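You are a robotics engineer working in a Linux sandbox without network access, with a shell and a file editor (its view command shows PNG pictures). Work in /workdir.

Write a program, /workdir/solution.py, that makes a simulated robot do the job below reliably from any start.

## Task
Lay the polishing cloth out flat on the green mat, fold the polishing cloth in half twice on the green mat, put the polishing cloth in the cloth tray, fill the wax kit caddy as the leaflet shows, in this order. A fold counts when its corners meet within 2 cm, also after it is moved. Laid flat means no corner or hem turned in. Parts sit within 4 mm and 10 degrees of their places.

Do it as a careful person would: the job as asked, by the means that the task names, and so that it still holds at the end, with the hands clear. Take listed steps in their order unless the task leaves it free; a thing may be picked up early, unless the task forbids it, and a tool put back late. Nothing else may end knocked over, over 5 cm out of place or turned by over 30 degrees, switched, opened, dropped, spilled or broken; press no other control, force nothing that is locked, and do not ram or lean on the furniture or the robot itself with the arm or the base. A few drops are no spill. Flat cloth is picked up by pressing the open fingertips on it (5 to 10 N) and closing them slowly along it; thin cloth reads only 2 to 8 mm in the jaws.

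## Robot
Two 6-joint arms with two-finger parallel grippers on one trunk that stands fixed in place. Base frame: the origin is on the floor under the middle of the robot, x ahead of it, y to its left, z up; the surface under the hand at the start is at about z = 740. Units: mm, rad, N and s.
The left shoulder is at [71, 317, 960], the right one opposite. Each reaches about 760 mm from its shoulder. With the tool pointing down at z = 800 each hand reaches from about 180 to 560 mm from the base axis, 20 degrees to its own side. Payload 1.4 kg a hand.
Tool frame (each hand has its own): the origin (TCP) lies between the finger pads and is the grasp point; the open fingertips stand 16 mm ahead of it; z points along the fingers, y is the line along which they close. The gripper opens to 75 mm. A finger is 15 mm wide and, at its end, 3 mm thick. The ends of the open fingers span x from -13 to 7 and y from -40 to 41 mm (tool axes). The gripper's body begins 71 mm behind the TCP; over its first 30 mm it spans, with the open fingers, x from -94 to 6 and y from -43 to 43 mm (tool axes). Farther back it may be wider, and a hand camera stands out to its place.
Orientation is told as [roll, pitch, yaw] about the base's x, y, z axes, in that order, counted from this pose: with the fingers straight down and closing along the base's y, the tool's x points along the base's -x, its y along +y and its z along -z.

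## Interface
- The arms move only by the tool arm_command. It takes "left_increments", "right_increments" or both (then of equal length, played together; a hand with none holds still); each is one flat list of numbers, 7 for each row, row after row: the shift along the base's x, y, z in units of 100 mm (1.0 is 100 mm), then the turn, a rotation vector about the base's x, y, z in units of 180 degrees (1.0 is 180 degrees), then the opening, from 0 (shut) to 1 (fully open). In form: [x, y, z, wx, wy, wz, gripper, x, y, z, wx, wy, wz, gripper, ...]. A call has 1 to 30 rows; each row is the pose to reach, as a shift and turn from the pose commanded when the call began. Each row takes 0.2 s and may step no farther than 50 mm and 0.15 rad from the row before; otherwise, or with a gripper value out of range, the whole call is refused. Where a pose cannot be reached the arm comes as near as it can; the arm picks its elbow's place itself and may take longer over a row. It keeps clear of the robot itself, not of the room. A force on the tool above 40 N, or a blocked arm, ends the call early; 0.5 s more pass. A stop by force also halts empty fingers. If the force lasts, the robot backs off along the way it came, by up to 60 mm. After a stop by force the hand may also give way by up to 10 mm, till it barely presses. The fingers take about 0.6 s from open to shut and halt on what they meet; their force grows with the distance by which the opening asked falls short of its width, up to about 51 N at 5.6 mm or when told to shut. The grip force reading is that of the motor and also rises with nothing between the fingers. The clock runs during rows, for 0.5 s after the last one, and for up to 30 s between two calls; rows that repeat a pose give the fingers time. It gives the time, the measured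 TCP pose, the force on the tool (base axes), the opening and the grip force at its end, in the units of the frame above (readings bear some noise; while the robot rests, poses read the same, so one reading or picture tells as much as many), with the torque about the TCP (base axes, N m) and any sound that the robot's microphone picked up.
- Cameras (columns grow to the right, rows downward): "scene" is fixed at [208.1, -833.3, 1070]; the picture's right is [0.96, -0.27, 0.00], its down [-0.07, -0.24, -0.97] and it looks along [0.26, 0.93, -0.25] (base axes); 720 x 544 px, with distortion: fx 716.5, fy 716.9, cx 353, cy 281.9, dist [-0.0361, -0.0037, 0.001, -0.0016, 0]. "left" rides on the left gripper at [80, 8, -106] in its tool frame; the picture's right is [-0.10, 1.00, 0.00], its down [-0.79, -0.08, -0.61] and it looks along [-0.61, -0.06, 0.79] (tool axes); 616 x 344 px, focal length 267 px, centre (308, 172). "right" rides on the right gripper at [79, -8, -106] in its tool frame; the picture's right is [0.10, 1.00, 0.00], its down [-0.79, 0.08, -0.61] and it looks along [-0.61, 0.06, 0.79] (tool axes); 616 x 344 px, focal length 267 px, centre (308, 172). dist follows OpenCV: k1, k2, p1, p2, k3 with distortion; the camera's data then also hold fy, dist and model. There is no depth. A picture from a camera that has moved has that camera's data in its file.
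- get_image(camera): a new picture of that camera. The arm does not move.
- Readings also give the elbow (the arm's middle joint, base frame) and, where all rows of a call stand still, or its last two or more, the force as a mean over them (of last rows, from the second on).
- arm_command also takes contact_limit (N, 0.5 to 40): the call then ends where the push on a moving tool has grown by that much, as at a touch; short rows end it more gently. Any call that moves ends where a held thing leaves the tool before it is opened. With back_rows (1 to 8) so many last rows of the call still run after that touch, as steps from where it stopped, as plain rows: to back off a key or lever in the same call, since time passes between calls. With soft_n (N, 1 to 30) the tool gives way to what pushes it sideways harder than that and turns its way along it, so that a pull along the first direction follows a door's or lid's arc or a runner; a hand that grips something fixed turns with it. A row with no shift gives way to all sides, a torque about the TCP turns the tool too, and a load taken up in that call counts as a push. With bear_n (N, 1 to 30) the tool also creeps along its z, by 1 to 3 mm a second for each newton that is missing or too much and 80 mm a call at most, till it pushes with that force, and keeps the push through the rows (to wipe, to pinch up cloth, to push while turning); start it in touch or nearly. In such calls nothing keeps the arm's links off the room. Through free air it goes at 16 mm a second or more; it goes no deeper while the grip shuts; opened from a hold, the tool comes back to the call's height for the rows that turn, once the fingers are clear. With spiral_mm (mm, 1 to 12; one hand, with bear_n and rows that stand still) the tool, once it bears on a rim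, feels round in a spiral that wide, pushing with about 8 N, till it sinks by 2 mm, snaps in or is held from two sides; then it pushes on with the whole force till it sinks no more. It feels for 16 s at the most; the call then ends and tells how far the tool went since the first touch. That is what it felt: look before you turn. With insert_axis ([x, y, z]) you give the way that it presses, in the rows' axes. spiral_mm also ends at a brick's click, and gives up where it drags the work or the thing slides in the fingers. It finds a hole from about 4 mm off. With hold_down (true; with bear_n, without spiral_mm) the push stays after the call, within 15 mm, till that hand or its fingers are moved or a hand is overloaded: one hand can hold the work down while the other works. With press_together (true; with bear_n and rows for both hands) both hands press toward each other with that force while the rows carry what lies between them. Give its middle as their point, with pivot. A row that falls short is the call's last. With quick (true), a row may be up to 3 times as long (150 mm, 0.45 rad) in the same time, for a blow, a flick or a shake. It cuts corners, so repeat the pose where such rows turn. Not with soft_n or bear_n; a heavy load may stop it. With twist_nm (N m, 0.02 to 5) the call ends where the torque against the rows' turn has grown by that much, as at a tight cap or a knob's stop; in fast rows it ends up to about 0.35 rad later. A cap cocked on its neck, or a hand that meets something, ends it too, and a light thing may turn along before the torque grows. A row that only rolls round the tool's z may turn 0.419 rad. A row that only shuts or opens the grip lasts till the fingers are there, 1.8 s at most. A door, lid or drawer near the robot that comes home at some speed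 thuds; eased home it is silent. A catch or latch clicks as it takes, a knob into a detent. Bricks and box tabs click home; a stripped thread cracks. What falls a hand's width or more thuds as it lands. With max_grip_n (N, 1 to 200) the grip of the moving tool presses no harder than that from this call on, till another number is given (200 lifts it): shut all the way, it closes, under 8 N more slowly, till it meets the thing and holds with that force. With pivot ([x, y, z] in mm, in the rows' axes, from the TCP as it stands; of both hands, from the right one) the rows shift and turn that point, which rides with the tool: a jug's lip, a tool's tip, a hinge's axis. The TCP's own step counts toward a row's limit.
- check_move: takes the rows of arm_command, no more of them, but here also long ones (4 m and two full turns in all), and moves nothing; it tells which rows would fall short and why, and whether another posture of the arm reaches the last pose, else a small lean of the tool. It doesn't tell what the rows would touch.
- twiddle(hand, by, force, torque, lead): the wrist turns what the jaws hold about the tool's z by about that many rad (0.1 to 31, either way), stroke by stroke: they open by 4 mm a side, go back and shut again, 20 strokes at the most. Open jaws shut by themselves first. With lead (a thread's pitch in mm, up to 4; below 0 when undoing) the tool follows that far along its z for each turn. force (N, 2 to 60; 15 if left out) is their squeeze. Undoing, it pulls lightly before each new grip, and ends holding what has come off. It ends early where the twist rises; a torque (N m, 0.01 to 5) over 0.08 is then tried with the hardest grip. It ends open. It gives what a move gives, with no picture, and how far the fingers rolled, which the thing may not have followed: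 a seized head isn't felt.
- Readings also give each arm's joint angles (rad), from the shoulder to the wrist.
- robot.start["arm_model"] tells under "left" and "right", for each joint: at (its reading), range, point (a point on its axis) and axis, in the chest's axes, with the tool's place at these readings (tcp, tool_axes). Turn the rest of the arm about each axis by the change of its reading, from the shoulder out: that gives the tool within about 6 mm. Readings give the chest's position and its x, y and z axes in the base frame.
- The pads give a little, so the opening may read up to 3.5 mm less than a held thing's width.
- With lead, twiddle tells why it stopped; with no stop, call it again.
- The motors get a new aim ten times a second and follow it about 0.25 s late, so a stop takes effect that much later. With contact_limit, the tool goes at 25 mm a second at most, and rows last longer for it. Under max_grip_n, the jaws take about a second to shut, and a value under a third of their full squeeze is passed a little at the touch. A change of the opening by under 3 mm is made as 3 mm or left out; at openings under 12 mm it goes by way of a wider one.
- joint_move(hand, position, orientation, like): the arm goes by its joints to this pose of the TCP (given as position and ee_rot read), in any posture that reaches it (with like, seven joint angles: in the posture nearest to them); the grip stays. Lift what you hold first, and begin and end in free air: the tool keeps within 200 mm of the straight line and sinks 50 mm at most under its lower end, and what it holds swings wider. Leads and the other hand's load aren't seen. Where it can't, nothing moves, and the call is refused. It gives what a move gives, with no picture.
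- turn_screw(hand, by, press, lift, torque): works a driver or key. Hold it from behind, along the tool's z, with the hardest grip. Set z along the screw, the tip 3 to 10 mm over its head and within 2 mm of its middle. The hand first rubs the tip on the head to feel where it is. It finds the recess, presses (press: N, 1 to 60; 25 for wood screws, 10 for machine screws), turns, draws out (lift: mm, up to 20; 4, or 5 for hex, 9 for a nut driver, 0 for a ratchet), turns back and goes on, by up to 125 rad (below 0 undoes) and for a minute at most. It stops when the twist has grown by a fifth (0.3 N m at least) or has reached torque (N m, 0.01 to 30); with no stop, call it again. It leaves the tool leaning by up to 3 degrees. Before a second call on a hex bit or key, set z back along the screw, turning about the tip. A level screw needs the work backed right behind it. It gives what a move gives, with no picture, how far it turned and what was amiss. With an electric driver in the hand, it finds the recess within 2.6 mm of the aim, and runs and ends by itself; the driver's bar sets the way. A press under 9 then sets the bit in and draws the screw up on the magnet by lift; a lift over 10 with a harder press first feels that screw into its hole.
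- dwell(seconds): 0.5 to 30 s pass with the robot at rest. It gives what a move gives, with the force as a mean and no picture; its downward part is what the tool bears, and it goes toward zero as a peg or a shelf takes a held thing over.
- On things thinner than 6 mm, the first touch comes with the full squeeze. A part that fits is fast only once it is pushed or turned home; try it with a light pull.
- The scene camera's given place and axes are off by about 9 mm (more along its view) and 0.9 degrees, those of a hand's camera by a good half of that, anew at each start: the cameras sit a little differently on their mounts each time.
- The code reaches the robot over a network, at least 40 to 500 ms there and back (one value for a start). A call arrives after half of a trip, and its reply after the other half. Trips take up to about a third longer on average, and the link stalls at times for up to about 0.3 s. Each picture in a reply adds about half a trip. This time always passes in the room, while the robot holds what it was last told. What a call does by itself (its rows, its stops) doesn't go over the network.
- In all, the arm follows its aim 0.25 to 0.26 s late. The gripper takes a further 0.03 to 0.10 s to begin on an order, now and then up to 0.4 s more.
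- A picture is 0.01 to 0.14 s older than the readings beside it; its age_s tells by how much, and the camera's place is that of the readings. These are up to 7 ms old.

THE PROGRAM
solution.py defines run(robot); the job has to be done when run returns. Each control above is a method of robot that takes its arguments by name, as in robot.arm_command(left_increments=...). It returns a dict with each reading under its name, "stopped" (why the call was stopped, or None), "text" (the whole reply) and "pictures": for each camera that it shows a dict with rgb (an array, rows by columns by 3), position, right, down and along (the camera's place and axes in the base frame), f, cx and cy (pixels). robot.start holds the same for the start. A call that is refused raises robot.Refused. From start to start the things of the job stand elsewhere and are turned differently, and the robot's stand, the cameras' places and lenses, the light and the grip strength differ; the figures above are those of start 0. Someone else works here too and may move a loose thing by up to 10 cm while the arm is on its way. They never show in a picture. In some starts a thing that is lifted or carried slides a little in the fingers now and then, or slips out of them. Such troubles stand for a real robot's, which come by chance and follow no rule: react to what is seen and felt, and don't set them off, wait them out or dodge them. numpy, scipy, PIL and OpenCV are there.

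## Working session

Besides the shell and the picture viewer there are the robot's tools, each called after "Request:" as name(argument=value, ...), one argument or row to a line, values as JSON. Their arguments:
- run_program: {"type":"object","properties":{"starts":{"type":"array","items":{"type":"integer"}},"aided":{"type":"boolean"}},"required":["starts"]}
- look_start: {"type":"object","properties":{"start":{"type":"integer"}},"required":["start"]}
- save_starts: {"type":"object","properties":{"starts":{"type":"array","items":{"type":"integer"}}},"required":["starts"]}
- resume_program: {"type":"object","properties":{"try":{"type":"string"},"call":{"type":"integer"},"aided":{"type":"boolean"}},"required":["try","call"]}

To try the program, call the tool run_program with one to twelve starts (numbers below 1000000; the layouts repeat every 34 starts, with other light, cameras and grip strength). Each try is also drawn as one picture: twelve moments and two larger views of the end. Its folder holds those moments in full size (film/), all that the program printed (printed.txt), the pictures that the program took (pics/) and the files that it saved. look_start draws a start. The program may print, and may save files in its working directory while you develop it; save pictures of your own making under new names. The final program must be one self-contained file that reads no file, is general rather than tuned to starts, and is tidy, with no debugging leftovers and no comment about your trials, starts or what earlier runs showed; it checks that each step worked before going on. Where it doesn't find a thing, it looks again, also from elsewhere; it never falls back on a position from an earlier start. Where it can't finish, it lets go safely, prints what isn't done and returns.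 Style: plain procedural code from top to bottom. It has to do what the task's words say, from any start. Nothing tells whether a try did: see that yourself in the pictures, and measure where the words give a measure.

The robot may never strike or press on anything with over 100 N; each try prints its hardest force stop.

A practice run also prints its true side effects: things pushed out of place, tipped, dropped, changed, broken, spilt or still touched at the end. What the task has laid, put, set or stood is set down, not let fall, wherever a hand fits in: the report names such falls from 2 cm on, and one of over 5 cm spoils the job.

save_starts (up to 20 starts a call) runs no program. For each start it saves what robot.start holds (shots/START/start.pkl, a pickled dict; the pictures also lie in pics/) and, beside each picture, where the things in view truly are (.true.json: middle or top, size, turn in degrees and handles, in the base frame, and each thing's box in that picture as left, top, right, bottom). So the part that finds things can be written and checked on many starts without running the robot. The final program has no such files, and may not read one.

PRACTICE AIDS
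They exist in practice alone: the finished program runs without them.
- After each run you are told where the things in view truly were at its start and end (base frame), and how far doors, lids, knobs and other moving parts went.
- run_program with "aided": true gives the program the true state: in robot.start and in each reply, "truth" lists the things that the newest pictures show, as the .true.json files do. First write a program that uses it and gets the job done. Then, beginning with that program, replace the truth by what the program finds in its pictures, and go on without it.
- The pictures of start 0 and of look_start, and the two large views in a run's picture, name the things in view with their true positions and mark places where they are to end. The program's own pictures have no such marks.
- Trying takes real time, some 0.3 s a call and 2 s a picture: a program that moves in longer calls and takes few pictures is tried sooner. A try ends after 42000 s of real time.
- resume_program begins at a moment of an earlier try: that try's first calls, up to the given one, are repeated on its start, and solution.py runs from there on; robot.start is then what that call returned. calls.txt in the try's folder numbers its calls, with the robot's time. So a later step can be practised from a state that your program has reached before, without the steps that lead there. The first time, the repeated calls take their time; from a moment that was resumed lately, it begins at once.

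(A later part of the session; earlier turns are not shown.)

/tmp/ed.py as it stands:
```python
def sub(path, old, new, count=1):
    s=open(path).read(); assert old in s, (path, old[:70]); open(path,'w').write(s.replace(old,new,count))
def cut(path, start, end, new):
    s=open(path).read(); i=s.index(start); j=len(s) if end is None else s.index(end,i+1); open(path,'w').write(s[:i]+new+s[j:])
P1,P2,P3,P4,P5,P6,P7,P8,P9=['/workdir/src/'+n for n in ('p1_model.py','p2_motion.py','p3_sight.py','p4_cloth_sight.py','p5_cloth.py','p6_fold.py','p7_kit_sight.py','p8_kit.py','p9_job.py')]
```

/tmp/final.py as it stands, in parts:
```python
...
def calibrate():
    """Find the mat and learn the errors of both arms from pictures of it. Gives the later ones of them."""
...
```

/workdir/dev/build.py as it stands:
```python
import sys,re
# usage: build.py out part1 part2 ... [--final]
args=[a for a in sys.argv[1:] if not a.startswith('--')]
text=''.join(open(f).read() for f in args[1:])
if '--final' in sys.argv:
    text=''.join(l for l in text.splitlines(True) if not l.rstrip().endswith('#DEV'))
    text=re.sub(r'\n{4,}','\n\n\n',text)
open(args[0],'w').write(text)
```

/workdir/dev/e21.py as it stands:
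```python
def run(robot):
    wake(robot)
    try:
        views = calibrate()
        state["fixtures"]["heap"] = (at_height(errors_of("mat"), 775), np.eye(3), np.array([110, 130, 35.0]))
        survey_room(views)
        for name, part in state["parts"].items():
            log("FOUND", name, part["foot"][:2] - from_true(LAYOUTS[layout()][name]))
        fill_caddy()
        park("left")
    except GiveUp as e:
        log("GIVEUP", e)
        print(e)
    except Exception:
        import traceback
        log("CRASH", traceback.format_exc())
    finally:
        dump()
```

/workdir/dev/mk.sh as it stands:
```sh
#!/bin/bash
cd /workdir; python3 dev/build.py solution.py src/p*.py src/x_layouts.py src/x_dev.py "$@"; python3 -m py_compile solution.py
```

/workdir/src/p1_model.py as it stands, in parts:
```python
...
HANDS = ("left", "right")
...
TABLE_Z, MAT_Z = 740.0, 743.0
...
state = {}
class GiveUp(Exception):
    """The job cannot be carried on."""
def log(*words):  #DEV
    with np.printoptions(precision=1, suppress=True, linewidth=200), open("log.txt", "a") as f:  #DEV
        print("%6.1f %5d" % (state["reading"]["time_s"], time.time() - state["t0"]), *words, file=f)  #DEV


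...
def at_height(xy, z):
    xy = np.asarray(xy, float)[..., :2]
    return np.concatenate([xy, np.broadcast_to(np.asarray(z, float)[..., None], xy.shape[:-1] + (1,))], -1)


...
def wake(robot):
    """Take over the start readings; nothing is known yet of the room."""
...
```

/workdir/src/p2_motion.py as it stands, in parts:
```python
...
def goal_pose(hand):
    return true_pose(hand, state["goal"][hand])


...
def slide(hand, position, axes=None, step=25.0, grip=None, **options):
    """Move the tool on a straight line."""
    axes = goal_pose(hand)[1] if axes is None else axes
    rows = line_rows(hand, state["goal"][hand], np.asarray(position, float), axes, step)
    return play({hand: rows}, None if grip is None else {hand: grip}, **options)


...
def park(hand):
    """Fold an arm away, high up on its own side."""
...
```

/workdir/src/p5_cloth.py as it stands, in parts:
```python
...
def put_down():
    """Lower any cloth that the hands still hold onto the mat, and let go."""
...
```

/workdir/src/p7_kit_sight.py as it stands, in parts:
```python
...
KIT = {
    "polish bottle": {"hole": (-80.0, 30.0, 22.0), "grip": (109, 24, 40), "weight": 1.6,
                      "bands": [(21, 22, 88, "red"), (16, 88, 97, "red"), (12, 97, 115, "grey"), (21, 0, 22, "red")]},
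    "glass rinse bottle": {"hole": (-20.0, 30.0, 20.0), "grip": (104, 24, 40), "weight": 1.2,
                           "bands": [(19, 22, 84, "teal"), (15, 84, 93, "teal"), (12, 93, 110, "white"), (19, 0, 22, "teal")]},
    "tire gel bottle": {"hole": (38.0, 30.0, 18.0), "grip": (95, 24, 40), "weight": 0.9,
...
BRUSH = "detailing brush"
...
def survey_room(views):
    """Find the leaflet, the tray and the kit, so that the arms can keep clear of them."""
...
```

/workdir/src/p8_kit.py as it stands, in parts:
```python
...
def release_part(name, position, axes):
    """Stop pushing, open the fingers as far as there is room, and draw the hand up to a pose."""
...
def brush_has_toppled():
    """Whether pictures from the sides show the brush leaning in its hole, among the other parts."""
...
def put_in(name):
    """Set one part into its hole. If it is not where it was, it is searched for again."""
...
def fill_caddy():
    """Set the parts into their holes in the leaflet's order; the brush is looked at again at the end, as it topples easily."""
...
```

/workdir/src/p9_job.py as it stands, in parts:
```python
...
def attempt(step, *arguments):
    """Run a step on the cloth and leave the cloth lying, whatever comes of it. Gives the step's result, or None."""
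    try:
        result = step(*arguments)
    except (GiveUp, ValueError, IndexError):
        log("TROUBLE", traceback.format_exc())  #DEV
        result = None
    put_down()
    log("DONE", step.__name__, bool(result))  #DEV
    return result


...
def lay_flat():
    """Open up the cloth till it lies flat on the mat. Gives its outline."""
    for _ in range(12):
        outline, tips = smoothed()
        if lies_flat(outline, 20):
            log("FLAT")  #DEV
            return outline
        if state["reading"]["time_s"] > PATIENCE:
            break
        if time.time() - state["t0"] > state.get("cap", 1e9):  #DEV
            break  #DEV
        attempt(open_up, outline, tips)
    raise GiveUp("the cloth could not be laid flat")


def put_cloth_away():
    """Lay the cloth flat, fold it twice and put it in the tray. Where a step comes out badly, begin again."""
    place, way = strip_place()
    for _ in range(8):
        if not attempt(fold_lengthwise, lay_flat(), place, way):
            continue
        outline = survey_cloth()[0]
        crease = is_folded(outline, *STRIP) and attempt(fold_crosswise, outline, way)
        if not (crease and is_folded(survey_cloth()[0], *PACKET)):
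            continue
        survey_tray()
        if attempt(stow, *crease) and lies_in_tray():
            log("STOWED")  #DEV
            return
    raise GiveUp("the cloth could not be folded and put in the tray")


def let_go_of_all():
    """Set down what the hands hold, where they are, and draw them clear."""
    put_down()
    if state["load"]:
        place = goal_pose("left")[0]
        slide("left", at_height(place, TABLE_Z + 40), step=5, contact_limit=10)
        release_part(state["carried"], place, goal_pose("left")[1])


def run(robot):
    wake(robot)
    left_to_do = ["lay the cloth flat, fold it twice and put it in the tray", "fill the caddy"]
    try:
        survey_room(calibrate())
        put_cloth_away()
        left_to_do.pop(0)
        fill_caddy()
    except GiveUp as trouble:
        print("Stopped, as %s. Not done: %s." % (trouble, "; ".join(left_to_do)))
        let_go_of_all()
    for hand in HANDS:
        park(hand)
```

```bash
cd /workdir; sed -n 215,370p src/p8_kit.py; sed -n 1,40p src/p1_model.py; grep -n "def put_down" -A25 src/p5_cloth.py; grep -n "def park" -A22 src/p*.py
```

```text
    The camera tells least well how far ahead the foot is, so further tries search along that line.
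    """
    trusted, tried = False, []
    for _ in range(10):
        cost, axes, lowest = best_seat(name, foot, axis)
        over = leant_rows(axes, foot, at_height(hole_of(name), HOLE_FLOOR + LIFT), np.zeros(2))
        if not np.isfinite(cost) or not travel("left", over, 0.0, (name,), 30, held_points(name, foot, axis)) or not in_jaws(name):
            return False
        view = look("left")
        foot, seen_axis = see_held(view, name, foot, axis)
        axes, axis = onto(axes @ seen_axis, UP) @ axes, seen_axis
        if not register_on_caddy(view) and not trusted:
            trusted = look_for_caddy(name, foot, axis)
            continue
        guess = foot + (0, -7, 7, 0, -14, 14)[len(tried) % 6] * np.cross((0, 1, 0), axis)
        tried.append(best_lean(name, axes, guess, axis, tried))
        above = at_height(hole_of(name), HOLE_FLOOR + LIFT) - axes @ guess
        if sink_part(name, axes, guess, tried[-1], lowest):
            state["seated"].append(name)
            view = look("left")
            low = foot_place(see_held(view, name, foot, axis)[0] + guess - foot)
            log("LOW", name, low[:2] - hole_of(name), low[2])  #DEV
            if low[2] < max(CADDY_TOP - 6, lowest + 4) and length(low[:2] - hole_of(name)) < 14:
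                if name == BRUSH:
                    balance_brush(view, axes, foot + KIT[name]["grip"][0] * axis)
                release_part(name, above, axes)
                note_caddy()
                return True
            state["seated"].remove(name)
        if not in_jaws(name):
            return False
        slide("left", above, axes, 12)
    return False


def stand_aside(name, foot, axis):
    """Stand a held part on a free spot of the table and let go of it."""
    spots = table_grid((-120, 0), (241, 601), 60).reshape(-1, 2)
    spots = at_height(from_local("mat", spots), np.where(np.all(np.abs(spots) < MAT_HALF, 1), MAT_Z, TABLE_Z))
    spots = spots[room_distance(spots + 20 * UP, (name,)) > 45]
    level = tool_turn(0.0, np.arctan2(-axis[0], -axis[2]))
    for spot in sorted(spots, key=lambda spot: length(spot - foot_place(foot))):
        axes = turn(2, np.arange(0, 360, 15) * DEG) @ onto(level @ axis, UP) @ level
        cost = grip_costs(name, spot - axes @ foot, axes, [(0, rise, loose_opening(name)) for rise in (0, 50)], -2)
        axes = axes[np.argmin(cost)]
        if np.isfinite(cost.min()) and travel("left", leant_rows(axes, foot, spot + 50 * UP, np.zeros(2)), 0.0, (name,), 30,
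                                              held_points(name, foot, axis)):
            slide("left", spot - 2 * UP - axes @ foot, axes, 8)
            release_part(name, spot + 50 * UP - axes @ foot, axes)
            note_part(name, spot)
            return
    raise GiveUp("the %s could not be set down" % name)


def look_for_caddy(name, foot, axis):
    """Look at the caddy from high up, with a part in the hand, and search for it if it has been moved."""
    views, points = [], at_height(from_local("caddy", box_corners(CADDY_HALF, CADDY_TOP)[:, :2]), CADDY_TOP)
    state["floor"] = 1030.0
    for wish in ((-150, 0, 400), (-80, 120, 400), (-80, -120, 400)):
        q = viewpoint("left", points, points.mean(0) + wish, jaw_width("left"), (name,))
        if q is not None and travel("left", q, 0.0, (name,), 30, held_points(name, foot, axis)):
            views.append(look("left"))
            see_held(views[-1], name, foot, axis)
            if register_on_caddy(views[-1]) or find_caddy(views):
                return True
    return False


def look_at_hole(name, wish):
    floor, state["floor"] = at_height(hole_of(name), HOLE_FLOOR), 930.0
    return look_from("left", floor + box_corners((50, 50), 850) - TABLE_Z * UP, floor + wish, FULL_OPENING)


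def is_seated(name, within):
    """Whether pictures, from where the hand is and if in doubt from the sides, show a part upright on the floor of its hole.

    The brush has room to stand off the middle or to topple, so it takes two pictures, and its place is noted if it does so.
    """
    views = []
    for wish in (None, *SIDE_VIEWS):
        view = look_at_hole(name, wish) if wish else look("left")
        if not (register_on_caddy(view) or (find_caddy([view]) or views if wish else name != BRUSH)):
            continue
        floor, views = at_height(hole_of(name), HOLE_FLOOR), views[-1:] + [view]
        if name == BRUSH and len(views) < 2:
            continue
        for shown in [views] if name == BRUSH or len(views) < 2 else [views, [view]]:
            foot, _, match = fit_part(shown, name, floor, UP, np.diag([1.5, 1.5, 6.0]))
            upright = match > 0.45 and abs(foot[2] - floor[2]) < 7
            if upright and name == BRUSH:
                foot = fit_part(shown, name, floor, UP, np.diag([2.5, 2.5, 0.3]))[0]
            log("SEATED", name, "match %.2f" % match, "off", foot - floor)  #DEV
            if upright and length(foot[:2] - floor[:2]) < within:
                return True
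        if name == BRUSH and upright:
            note_part(name, at_height(foot, HOLE_FLOOR))
        if name == BRUSH and (upright or find_leaning_brush(views)):
            break
    else:
        del state["parts"][name]
    state["seated"].remove(name)
    return False


def brush_has_toppled():
    """Whether pictures from the sides show the brush leaning in its hole, among the other parts."""
    views = []
    for wish in SIDE_VIEWS:
        views = views[-1:] + [look_at_hole(BRUSH, wish)]
        register_on_caddy(views[-1])
        if len(views) < 2:
            continue
        foot, _, match = fit_part(views, BRUSH, at_height(hole_of(BRUSH), HOLE_FLOOR), UP, 4 * np.eye(3))
        log("STANDS", "match %.2f" % match, foot - at_height(hole_of(BRUSH), HOLE_FLOOR))  #DEV
        if match > 0.45:
            break
        if find_leaning_brush(views):
            state["seated"].remove(BRUSH)
            return True
    return False


def put_in(name):
    """Set one part into its hole. If it is not where it was, it is searched for again."""
    near = from_local("mat", KIT_MIDDLE)
    for number in range(8):
        if name not in state["parts"] and survey_kit([name], False, near, np.array([150, 150]), True):
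            if survey_kit([name], False, from_local("mat", KIT_MIDDLE), KIT_HALF, True):
                continue
        near, held = state["parts"][name]["foot"][:2], take_part(name)
        log("TAKEN", name, held is not None)  #DEV
        if held is not None and seat_part(name, *held):
            if is_seated(name, 6.0 if name != BRUSH else 3.5 if number < 3 else 4.3):
                return
            near = hole_of(name)
        elif held is not None and in_jaws(name):
            stand_aside(name, *see_held(look("left"), name, *held))
        else:
            log("FAILED", name, state.pop("stopped", None), jaw_width("left"))  #DEV
            state["load"].clear()
            del state["parts"][name]
            near = (near + goal_pose("left")[0][:2]) / 2
    raise GiveUp("the %s is not in the caddy" % name)


def fill_caddy():
    """Set the parts into their holes in the leaflet's order; the brush is looked at again at the end, as it topples easily."""
    park("right")
    state["margin"] = 0.0
    if "caddy" in survey_kit(KIT, True, from_local("mat", KIT_MIDDLE), KIT_HALF) and "caddy" not in state["fixtures"]:
        raise GiveUp("the caddy was not found")
    for name in KIT:
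        put_in(name)
    if brush_has_toppled():
        put_in(BRUSH)

"""Spread, fold and stow the polishing cloth, then fill the wax kit caddy.

Lengths are in mm and angles in rad, in the base frame. Poses are true poses: the errors of
the arms and of the hand cameras are estimated from the mat, the caddy and the fingertips.
"""
import itertools
import pickle, resource, sys, time, traceback  #DEV

import cv2
import numpy as np
from scipy.ndimage import gaussian_filter1d, maximum_filter1d, minimum_filter1d
from scipy.optimize import least_squares
from scipy.spatial import cKDTree
from scipy.spatial.transform import Rotation

DEG = np.pi / 180
UP = np.array([0.0, 0.0, 1.0])
HANDS = ("left", "right")
OTHER = {"left": "right", "right": "left"}

# The robot.
SHOULDER = {"left": np.array([60.0, 300.0, 960.0]), "right": np.array([60.0, -300.0, 960.0])}
UPPER_ARM, FOREARM, FOREARM_BEND = 264.0, np.hypot(245, 60), np.arctan2(60, 245)
WRIST_TO_TCP = np.array([44.0, 0.0, 166.3])
TOOL_DOWN = np.diag([-1.0, 1.0, -1.0])
JOINT_LOW = np.array([-2.5, -1.536, 0.035, -1.536, -1.536, -2.059])
JOINT_HIGH = np.array([2.5, 2.059, 3.054, 1.536, 1.536, 2.059])
LINK_MASS = np.array([0.15, 1.47, 0.98, 0.47, 0.4, 0.7])
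STIFFNESS = np.array([80.0, 80, 80, 10, 10, 10])
FRICTION_LAG = np.array([0.22, 0.42, 0.55, 0.40, 0.45, 0.40]) * DEG
GEAR_PLAY = np.array([0.15, 0.04, 0.02, 0.02, 0.07, 0.05]) * DEG
MOST_SPIN = 1.85
EXTRA_TILTS = np.arange(-60, 96, 2.5) * DEG
FULL_OPENING = 75.0
TIP_AHEAD = 16.0
# A finger from its tip on: z in the tool frame, x of its curved back, its thickness.
FINGER_PROFILE = np.array([[16, -6.5, 3], [5, -15, 4.6], [-5, -22.3, 6.5], [-12, -26, 8.2], [-26, -36, 14],
                           [-40, -49, 20], [-52, -66, 23], [-63, -94, 24]])

# Errors of one arm: joint offsets, sag per N m, play under gravity, shift and lean of its
156:def put_down():
157-    """Lower any cloth that the hands still hold onto the mat, and let go."""
158-    places = {hand: goal_pose(hand)[0] for hand in state["holding"] if state["grip"][hand] == 0}
159-    if any(place[2] > MAT_Z + 60 for place in places.values()):
160-        spots = {hand: from_local("mat", np.clip(to_local("mat", place), 40 - MAT_HALF, MAT_HALF - 40)) for hand, place in places.items()}
161-        carry({hand: [at_height(spot, places[hand][2]), at_height(spot, MAT_Z + 35)] for hand, spot in spots.items()}, 30)
162-    let_go()
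163-
164-
165-def mat_way(angle):
166-    return heading(errors_of("mat")[2] + angle)
167-
168-
169-def laying_stops(ends, axes, way, hang, drag, finish=((45, 30), (9, 26), (0, 5))):
170-    """The hands' points for laying a hanging cloth down along a way, shifted where reach and room demand.
171-
172-    The lower hem touches down while gliding, so that it trails and does not roll under.
173-    """
174-    stops = []
175-    shifts = []  #DEV
176-    for behind, height in ((hang + drag, hang + 35), (hang + drag, hang + 10), (hang + drag / 2, hang - 13),
177-                           (hang / 2 + drag / 2, hang / 2 + 10), *finish):
178-        points = {hand: at_height(end - behind * way, MAT_Z + TIP_AHEAD + height) for hand, end in ends.items()}
179-        beyond = np.maximum(to_local("mat", np.array(list(points.values()))).max(0) - MAT_HALF - 5, 0)
180-        points = {hand: point - turn(2, errors_of("mat")[2]) @ at_height(beyond, 0) for hand, point in points.items()}
181-        along = within_reach(points, axes, way, 240)
src/p2_motion.py:405:def park(hand):
src/p2_motion.py-406-    """Fold an arm away, high up on its own side."""
src/p2_motion.py-407-    sign = 1 if hand == "left" else -1
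src/p2_motion.py-408-    q = np.array([sign * 0.75, -0.15, 1.65, 1.35, 0.0, 0.0])
src/p2_motion.py-409-    if np.abs(state["goal"][hand] - q).max() > 0.05:
src/p2_motion.py-410-        rows = route(hand, q, jaw_width(hand))
src/p2_motion.py-411-        if rows is not None:
src/p2_motion.py-412-            play({hand: rows})
src/p2_motion.py-413-
src/p2_motion.py-414-
```

```bash
cd /workdir; grep -n "Refused" src/p*.py; grep -n "class GiveUp" -A4 src/p*.py; grep -n "def wake" -A22 src/p*.py; sed -n 140,185p src/p2_motion.py; grep -n "def release_part" -A22 src/p8_kit.py; python3 -c "import numpy; print(numpy.linalg.LinAlgError.__mro__)"
```

```text
src/p2_motion.py:150:        except state["robot"].Refused:
src/p2_motion.py:180:        except state["robot"].Refused as e:
src/p1_model.py:59:class GiveUp(Exception):
src/p1_model.py-60-    """The job cannot be carried on."""
src/p1_model.py-61-
src/p1_model.py-62-
src/p1_model.py-63-def log(*words):  #DEV
src/p1_model.py:235:def wake(robot):
src/p1_model.py-236-    """Take over the start readings; nothing is known yet of the room."""
src/p1_model.py-237-    state.clear()
src/p1_model.py-238-    state.update(robot=robot, reading=robot.start, aim={}, goal={}, sense={}, push={}, grip={}, mount={}, lens={},
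src/p1_model.py-239-                 load={}, holding={}, parts={}, hints={}, fixtures={}, seated=[], margin=8.0, wood={hand: np.array([0.19, 0.35, 5.0]) for hand in HANDS})
src/p1_model.py-240-    state["t0"], state["pictures"] = time.time(), []  #DEV
src/p1_model.py-241-    state["estimate"] = np.r_[ERROR_MEAN, ERROR_MEAN, np.zeros(6)]
src/p1_model.py-242-    state["doubt"] = np.diag(np.r_[ERROR_SPREAD, ERROR_SPREAD, np.zeros(6)] ** 2)
src/p1_model.py-243-    for hand in HANDS:
src/p1_model.py-244-        q, picture = read_angles(hand), robot.start["pictures"][hand]
src/p1_model.py-245-        _, _, position, axes = chain(hand, q)
src/p1_model.py-246-        state["aim"][hand], state["goal"][hand], state["sense"][hand], state["push"][hand] = q, q, np.zeros(6), np.zeros(3)
src/p1_model.py-247-        state["grip"][hand] = jaw_width(hand)
src/p1_model.py-248-        state["mount"][hand] = (axes.T @ (picture["position"] - position), axes.T @ given_axes(picture))
src/p1_model.py-249-        state["lens"][hand] = (picture["f"], np.array([picture["cx"], picture["cy"]]), picture["rgb"].shape[1::-1])
src/p1_model.py-250-
src/p1_model.py-251-
src/p1_model.py-252-def given_axes(picture):
src/p1_model.py-253-    return Rotation.from_matrix(np.array([picture["right"], picture["down"], picture["along"]]).T).as_matrix()
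src/p1_model.py-254-
src/p1_model.py-255-
        fine = row_effort(hand, between(aims, np.arange(4 * count + 1) / 4), 46.0, 0.138).reshape(count, 4)
        pieces = np.maximum(pieces, np.ceil(4 * fine.max(1)).astype(int))
    marks = np.concatenate([row + np.arange(1, number + 1) / number for row, number in enumerate(pieces)])
    for begin in range(0, len(marks), 30):
        increments = {}
        for hand, (aims, grip) in tracks.items():
            chunk = marks[begin:begin + 30]
            increments[hand + "_increments"] = to_increments(hand, between(aims, chunk), grip[np.ceil(chunk - 1e-9).astype(int) - 1])
        try:
            reading = state["reading"] = state["robot"].arm_command(**increments, **options)
        except state["robot"].Refused:
            reading = dict(state["reading"], stopped="refused")
        state.setdefault("calls", []).append(({hand: state["aim"][hand].copy() for hand in HANDS}, {k: v for k, v in reading.items() if k not in ("pictures", "text")}, options))  #DEV
        for hand in tracks:  #DEV
            log(" ", hand, len(increments[hand + "_increments"]) // 7, "rows to", goal_pose(hand)[0], "off", tool_pose(hand)[0] - goal_pose(hand)[0], "F", reading[hand + "_force"], "w", jaw_width(hand), reading["stopped"] or "", [(k, v) for k, v in reading.items() if not k.startswith(("left_", "right_", "chest", "time", "text", "pictures", "stopped", "truth", "left joints", "right joints", "stops so far"))] or "")  #DEV
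        if reading["stopped"] or any("out of reach" in key for key in reading):
            log("  TEXT", reading["stopped"], [line for line in reading["text"].splitlines() if not line.startswith(("left_", "right_", "chest", "time", "left joints", "right joints"))])  #DEV
            state["stopped"] = str(reading["stopped"])
            for hand in HANDS:
                if "now the measured one" in state["stopped"]:
                    take_over(hand, read_angles(hand))
                elif hand in tracks:
                    command_afresh(hand)
            return False
    return True


def take_over(hand, q):
    state["goal"][hand] = state["aim"][hand] = q
    state["sense"][hand], state["push"][hand] = np.zeros(6), np.zeros(3)


def command_afresh(hand):
    """After a call that ended early, command the pose at which the arm stands, or one a little higher."""
    reading, q = state["reading"], read_angles(hand)
    _, _, position, axes = chain(hand, q)
    for rise in (0.0, 10.0, 25.0):
        try:
            state["reading"] = state["robot"].joint_move(hand=hand, position=(position + rise * UP).tolist(),
                                                         orientation=reading[hand + "_ee_rot"], like=reading[hand + "_joint angles"])
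        except state["robot"].Refused as e:
            log("  TEXT afresh", e)  #DEV
            continue
        q = solve_chain(hand, position + rise * UP, axes)
        break
    take_over(hand, read_angles(hand) if np.isnan(q).any() else q)
191:def release_part(name, position, axes):
192-    """Stop pushing, open the fingers as far as there is room, and draw the hand up to a pose."""
193-    q, loose = read_angles("left"), loose_opening(name)
194-    opening = max([loose] + [width for width in (loose + 5, loose + 10) if clearance("left", q, width, (name,)) > 3])
195-    state["load"].clear()
196-    play({"left": q}, {"left": [0.0, opening]}, rest=3)
197-    rows = line_rows("left", q, goal_pose("left")[0] + 24 * UP, goal_pose("left")[1], 12)
198-    play({"left": np.vstack([rows, line_rows("left", rows[-1], position, axes, 15)])})
199-
200-
201-def balance_brush(view, axes, grip):
202-    """Bring the point at which the brush is held right over its hole, so that it stays upright on its narrow foot."""
203-    register_on_caddy(view)
204-    log("BALANCE off", to_local("caddy", foot_place(grip)) - KIT[BRUSH]["hole"][:2], "z", foot_place(grip)[2], "turn", turn_between(axes, tool_pose("left")[1]) / DEG)  #DEV
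205-    over = at_height(hole_of(BRUSH), foot_place(grip)[2] - 0.5)
206-    play({"left": np.linspace(read_angles("left"), motor_angles("left", over - axes @ grip, axes), 4)[1:]})
207-    settle(["left"], 1.0, 3)
208-    log("BALANCE then", to_local("caddy", foot_place(grip)) - KIT[BRUSH]["hole"][:2], "z", foot_place(grip)[2], "turn", turn_between(axes, tool_pose("left")[1]) / DEG)  #DEV
209-    look("left")  #DEV
210-
211-
212-def seat_part(name, foot, axis):
213-    """Carry a held part over its hole, look at both, set it in and let go; if it won't go in, it is still held.
(<class 'numpy.linalg.LinAlgError'>, <class 'ValueError'>, <class 'Exception'>, <class 'BaseException'>, <class 'object'>)
```

```bash
cd /workdir; cat > /tmp/e1.py <<'EOF'
exec(open('/tmp/ed.py').read())
sub(P1,'''class GiveUp(Exception):
    """The job cannot be carried on."""
''','''class GiveUp(Exception):
    """The job cannot be carried on."""


TROUBLES = (GiveUp, ValueError, LookupError)  # The last two come of pictures in which a fit finds nothing to go by.


def report(text):
    print("%5.0f s: %s" % (state["reading"]["time_s"], text))
''')
sub(P9,'''    """Run a step on the cloth and leave the cloth lying, whatever comes of it. Gives the step's result, or None."""
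    try:
        result = step(*arguments)
    except (GiveUp, ValueError, IndexError):
''','''    """Run a step on the cloth and leave the cloth lying, whatever comes of it. Gives the step's result, or None."""
    try:
        result = step(*arguments)
    except TROUBLES:
''')
sub(P9,'''    log("DONE", step.__name__, bool(result))  #DEV
''','''    log("DONE", step.__name__, bool(result))  #DEV
    report(step.__name__.replace("_", " ") + (" carried out" if result else " broken off"))
''')
sub(P9,'''            log("FLAT")  #DEV
''','''            log("FLAT")  #DEV
            report("the cloth lies flat on the mat")
''')
sub(P9,'''            log("STOWED")  #DEV
''','''            log("STOWED")  #DEV
            report("the folded cloth lies in the tray")
''')
cut(P9,'def let_go_of_all():',None,'''def let_go_of_all():
    """Set down what the hands hold, where they are, and draw them clear."""
    put_down()
    if state["load"]:
        place = goal_pose("left")[0]
        slide("left", at_height(place, TABLE_Z + 40), step=5, contact_limit=10)
        release_part(state["carried"], place, goal_pose("left")[1])
    for hand in HANDS:
        park(hand)


def run(robot):
    wake(robot)
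    left_to_do = ["lay the cloth flat, fold it twice and put it in the tray", "fill the caddy"]
    try:
        survey_room(calibrate())
        put_cloth_away()
        left_to_do.pop(0)
        fill_caddy()
        report("the job is done")
    except TROUBLES as trouble:
        report("stopped (%s); not done: %s" % (trouble, "; ".join(left_to_do)))
    try:
        let_go_of_all()
    except TROUBLES as trouble:
        report("the hands could not be drawn clear (%s)" % trouble)
''')
sub(P8,'''    for name in KIT:
        put_in(name)
    if brush_has_toppled():
        put_in(BRUSH)
''','''    for name in KIT:
        put_in(name)
        report("the %s stands in the caddy" % name)
    if brush_has_toppled():
        report("the %s has toppled and is set in again" % BRUSH)
        put_in(BRUSH)
''')
EOF
python3 /tmp/e1.py; grep -n "def let_go" -A22 src/p5_cloth.py; grep -n "^KIT" -A14 src/p7_kit_sight.py | head -40; grep -n "def log" -A8 src/p1_model.py
```

```text
142:def let_go(hands=HANDS, opening=40.0, ignore=()):
143-    """Open those of the hands that hold the cloth and draw them up."""
144-    hands = [hand for hand in hands if hand in state["holding"]]
145-    if not hands:
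146-        return
147-    if any(state["grip"][hand] < opening for hand in hands):
148-        play({}, {hand: opening * np.array([0.3, 0.6, 1]) for hand in hands})
149-    for hand in hands * state.get("detail", 0):  #DEV
150-        look(hand)["tag"] = "opened"  #DEV
151-    carry({hand: [goal_pose(hand)[0] + 75 * UP] for hand in hands}, 20, ignore=ignore)
152-    for hand in hands:
153-        del state["holding"][hand]
154-
155-
156-def put_down():
157-    """Lower any cloth that the hands still hold onto the mat, and let go."""
158-    places = {hand: goal_pose(hand)[0] for hand in state["holding"] if state["grip"][hand] == 0}
159-    if any(place[2] > MAT_Z + 60 for place in places.values()):
160-        spots = {hand: from_local("mat", np.clip(to_local("mat", place), 40 - MAT_HALF, MAT_HALF - 40)) for hand, place in places.items()}
161-        carry({hand: [at_height(spot, places[hand][2]), at_height(spot, MAT_Z + 35)] for hand, spot in spots.items()}, 30)
162-    let_go()
163-
164-
13:KIT = {
14-    "polish bottle": {"hole": (-80.0, 30.0, 22.0), "grip": (109, 24, 40), "weight": 1.6,
15-                      "bands": [(21, 22, 88, "red"), (16, 88, 97, "red"), (12, 97, 115, "grey"), (21, 0, 22, "red")]},
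16-    "glass rinse bottle": {"hole": (-20.0, 30.0, 20.0), "grip": (104, 24, 40), "weight": 1.2,
17-                           "bands": [(19, 22, 84, "teal"), (15, 84, 93, "teal"), (12, 93, 110, "white"), (19, 0, 22, "teal")]},
18-    "tire gel bottle": {"hole": (38.0, 30.0, 18.0), "grip": (95, 24, 40), "weight": 0.9,
19-                        "bands": [(12, 85, 100, "yellow"), (17, 22, 77, "grey"), (14, 77, 85, "grey"), (17, 0, 22, "grey")]},
20-    "detailing brush": {"hole": (88.0, 30.0, 10.2), "grip": (115, 24, 40), "weight": 0.2,
21-                        "bands": [(9, 26, 55, "purple"), (8.6, 55, 67, "purple"), (8.1, 67, 78, "purple"), (9.1, 78, 100, "purple"),
22-                                  (8.9, 100, 106, None), (10.2, 106, 112, None), (11.4, 112, 119, None), (12.6, 119, 125, None),
23-                                  (8.2, 0, 26, "purple")]},
24-    "car wax tin": {"hole": (-74.0, -28.0, 28.0), "grip": (42, 56, 30), "weight": 0.8,
25-                    "bands": [(27, 0, 36, "yellow"), (28, 36, 46, "yellow")]},
26-    "buffing pad": {"hole": (4.0, -28.0, 24.0), "grip": (48, 21, 20), "weight": 0.1,
27-                    "bands": [(23, 0, 26, "grey"), (22.5, 26, 30, "grey"), (11, 30, 55, "grey")]},
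--
34:KIT_MIDDLE, KIT_HALF = np.array([65.0, 380.0]), np.array([240.0, 260.0])  # The table beside the mat.
35-TRAY_HALF, TRAY_TOP = np.array([128.0, 113.0]), 768.0
36-
37-
38-def colour_shares(view):
39-    """How well each pixel matches each colour of the palette, from 0 to 1."""
40-    if "shares" not in view:
41-        red, green, blue = np.moveaxis(np.log(view["soft"]), -1, 0)
42-        tones = np.dstack([red - green, green - blue, np.log(view["soft"].mean(-1))])
43-        spots, wood = tones[::4, ::4][view["free"][::4, ::4] > 0], state["wood"][view["hand"]]
44-        for reach in (0.12, 0.08, 0.06):
45-            near = length(spots[:, :2] - wood[:2]) < reach
46-            wood = np.median(spots[near], 0) if near.mean() > 0.08 else wood
47-        state["wood"][view["hand"]] = 0.8 * state["wood"][view["hand"]] + 0.2 * wood
48-        weights = np.array([1, 1, 0.2], np.float32)
70:def log(*words):  #DEV
71-    with np.printoptions(precision=1, suppress=True, linewidth=200), open("log.txt", "a") as f:  #DEV
72-        print("%6.1f %5d" % (state["reading"]["time_s"], time.time() - state["t0"]), *words, file=f)  #DEV
73-
74-
75-# ---------------------------------------------------------------- geometry
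76-
77-def turn(axis, angle):
78-    """Rotation matrices about the x (0), y (1) or z (2) axis."""
```

```bash
cd /workdir; python3 dev/build.py /tmp/final.py src/p*.py --final && python3 -m py_compile /tmp/final.py && grep -c "" /tmp/final.py; grep -n "DEV\|log(\|pickle\|traceback\|time\.time" /tmp/final.py; python3 -m pyflakes /tmp/final.py 2>&1 | head; dev/mk.sh dev/e21.py
```

```text
2862
1138:            shade = np.log(colours.sum(-1))
2048:        red, green, blue = np.moveaxis(np.log(view["soft"]), -1, 0)
2049:        tones = np.dstack([red - green, green - blue, np.log(view["soft"].mean(-1))])
2314:    shade = np.log(sample(view["soft"], pixels[:, None] + steps[:, None] * normals[:, None]).sum(-1))
python3.13: No module named pyflakes
```

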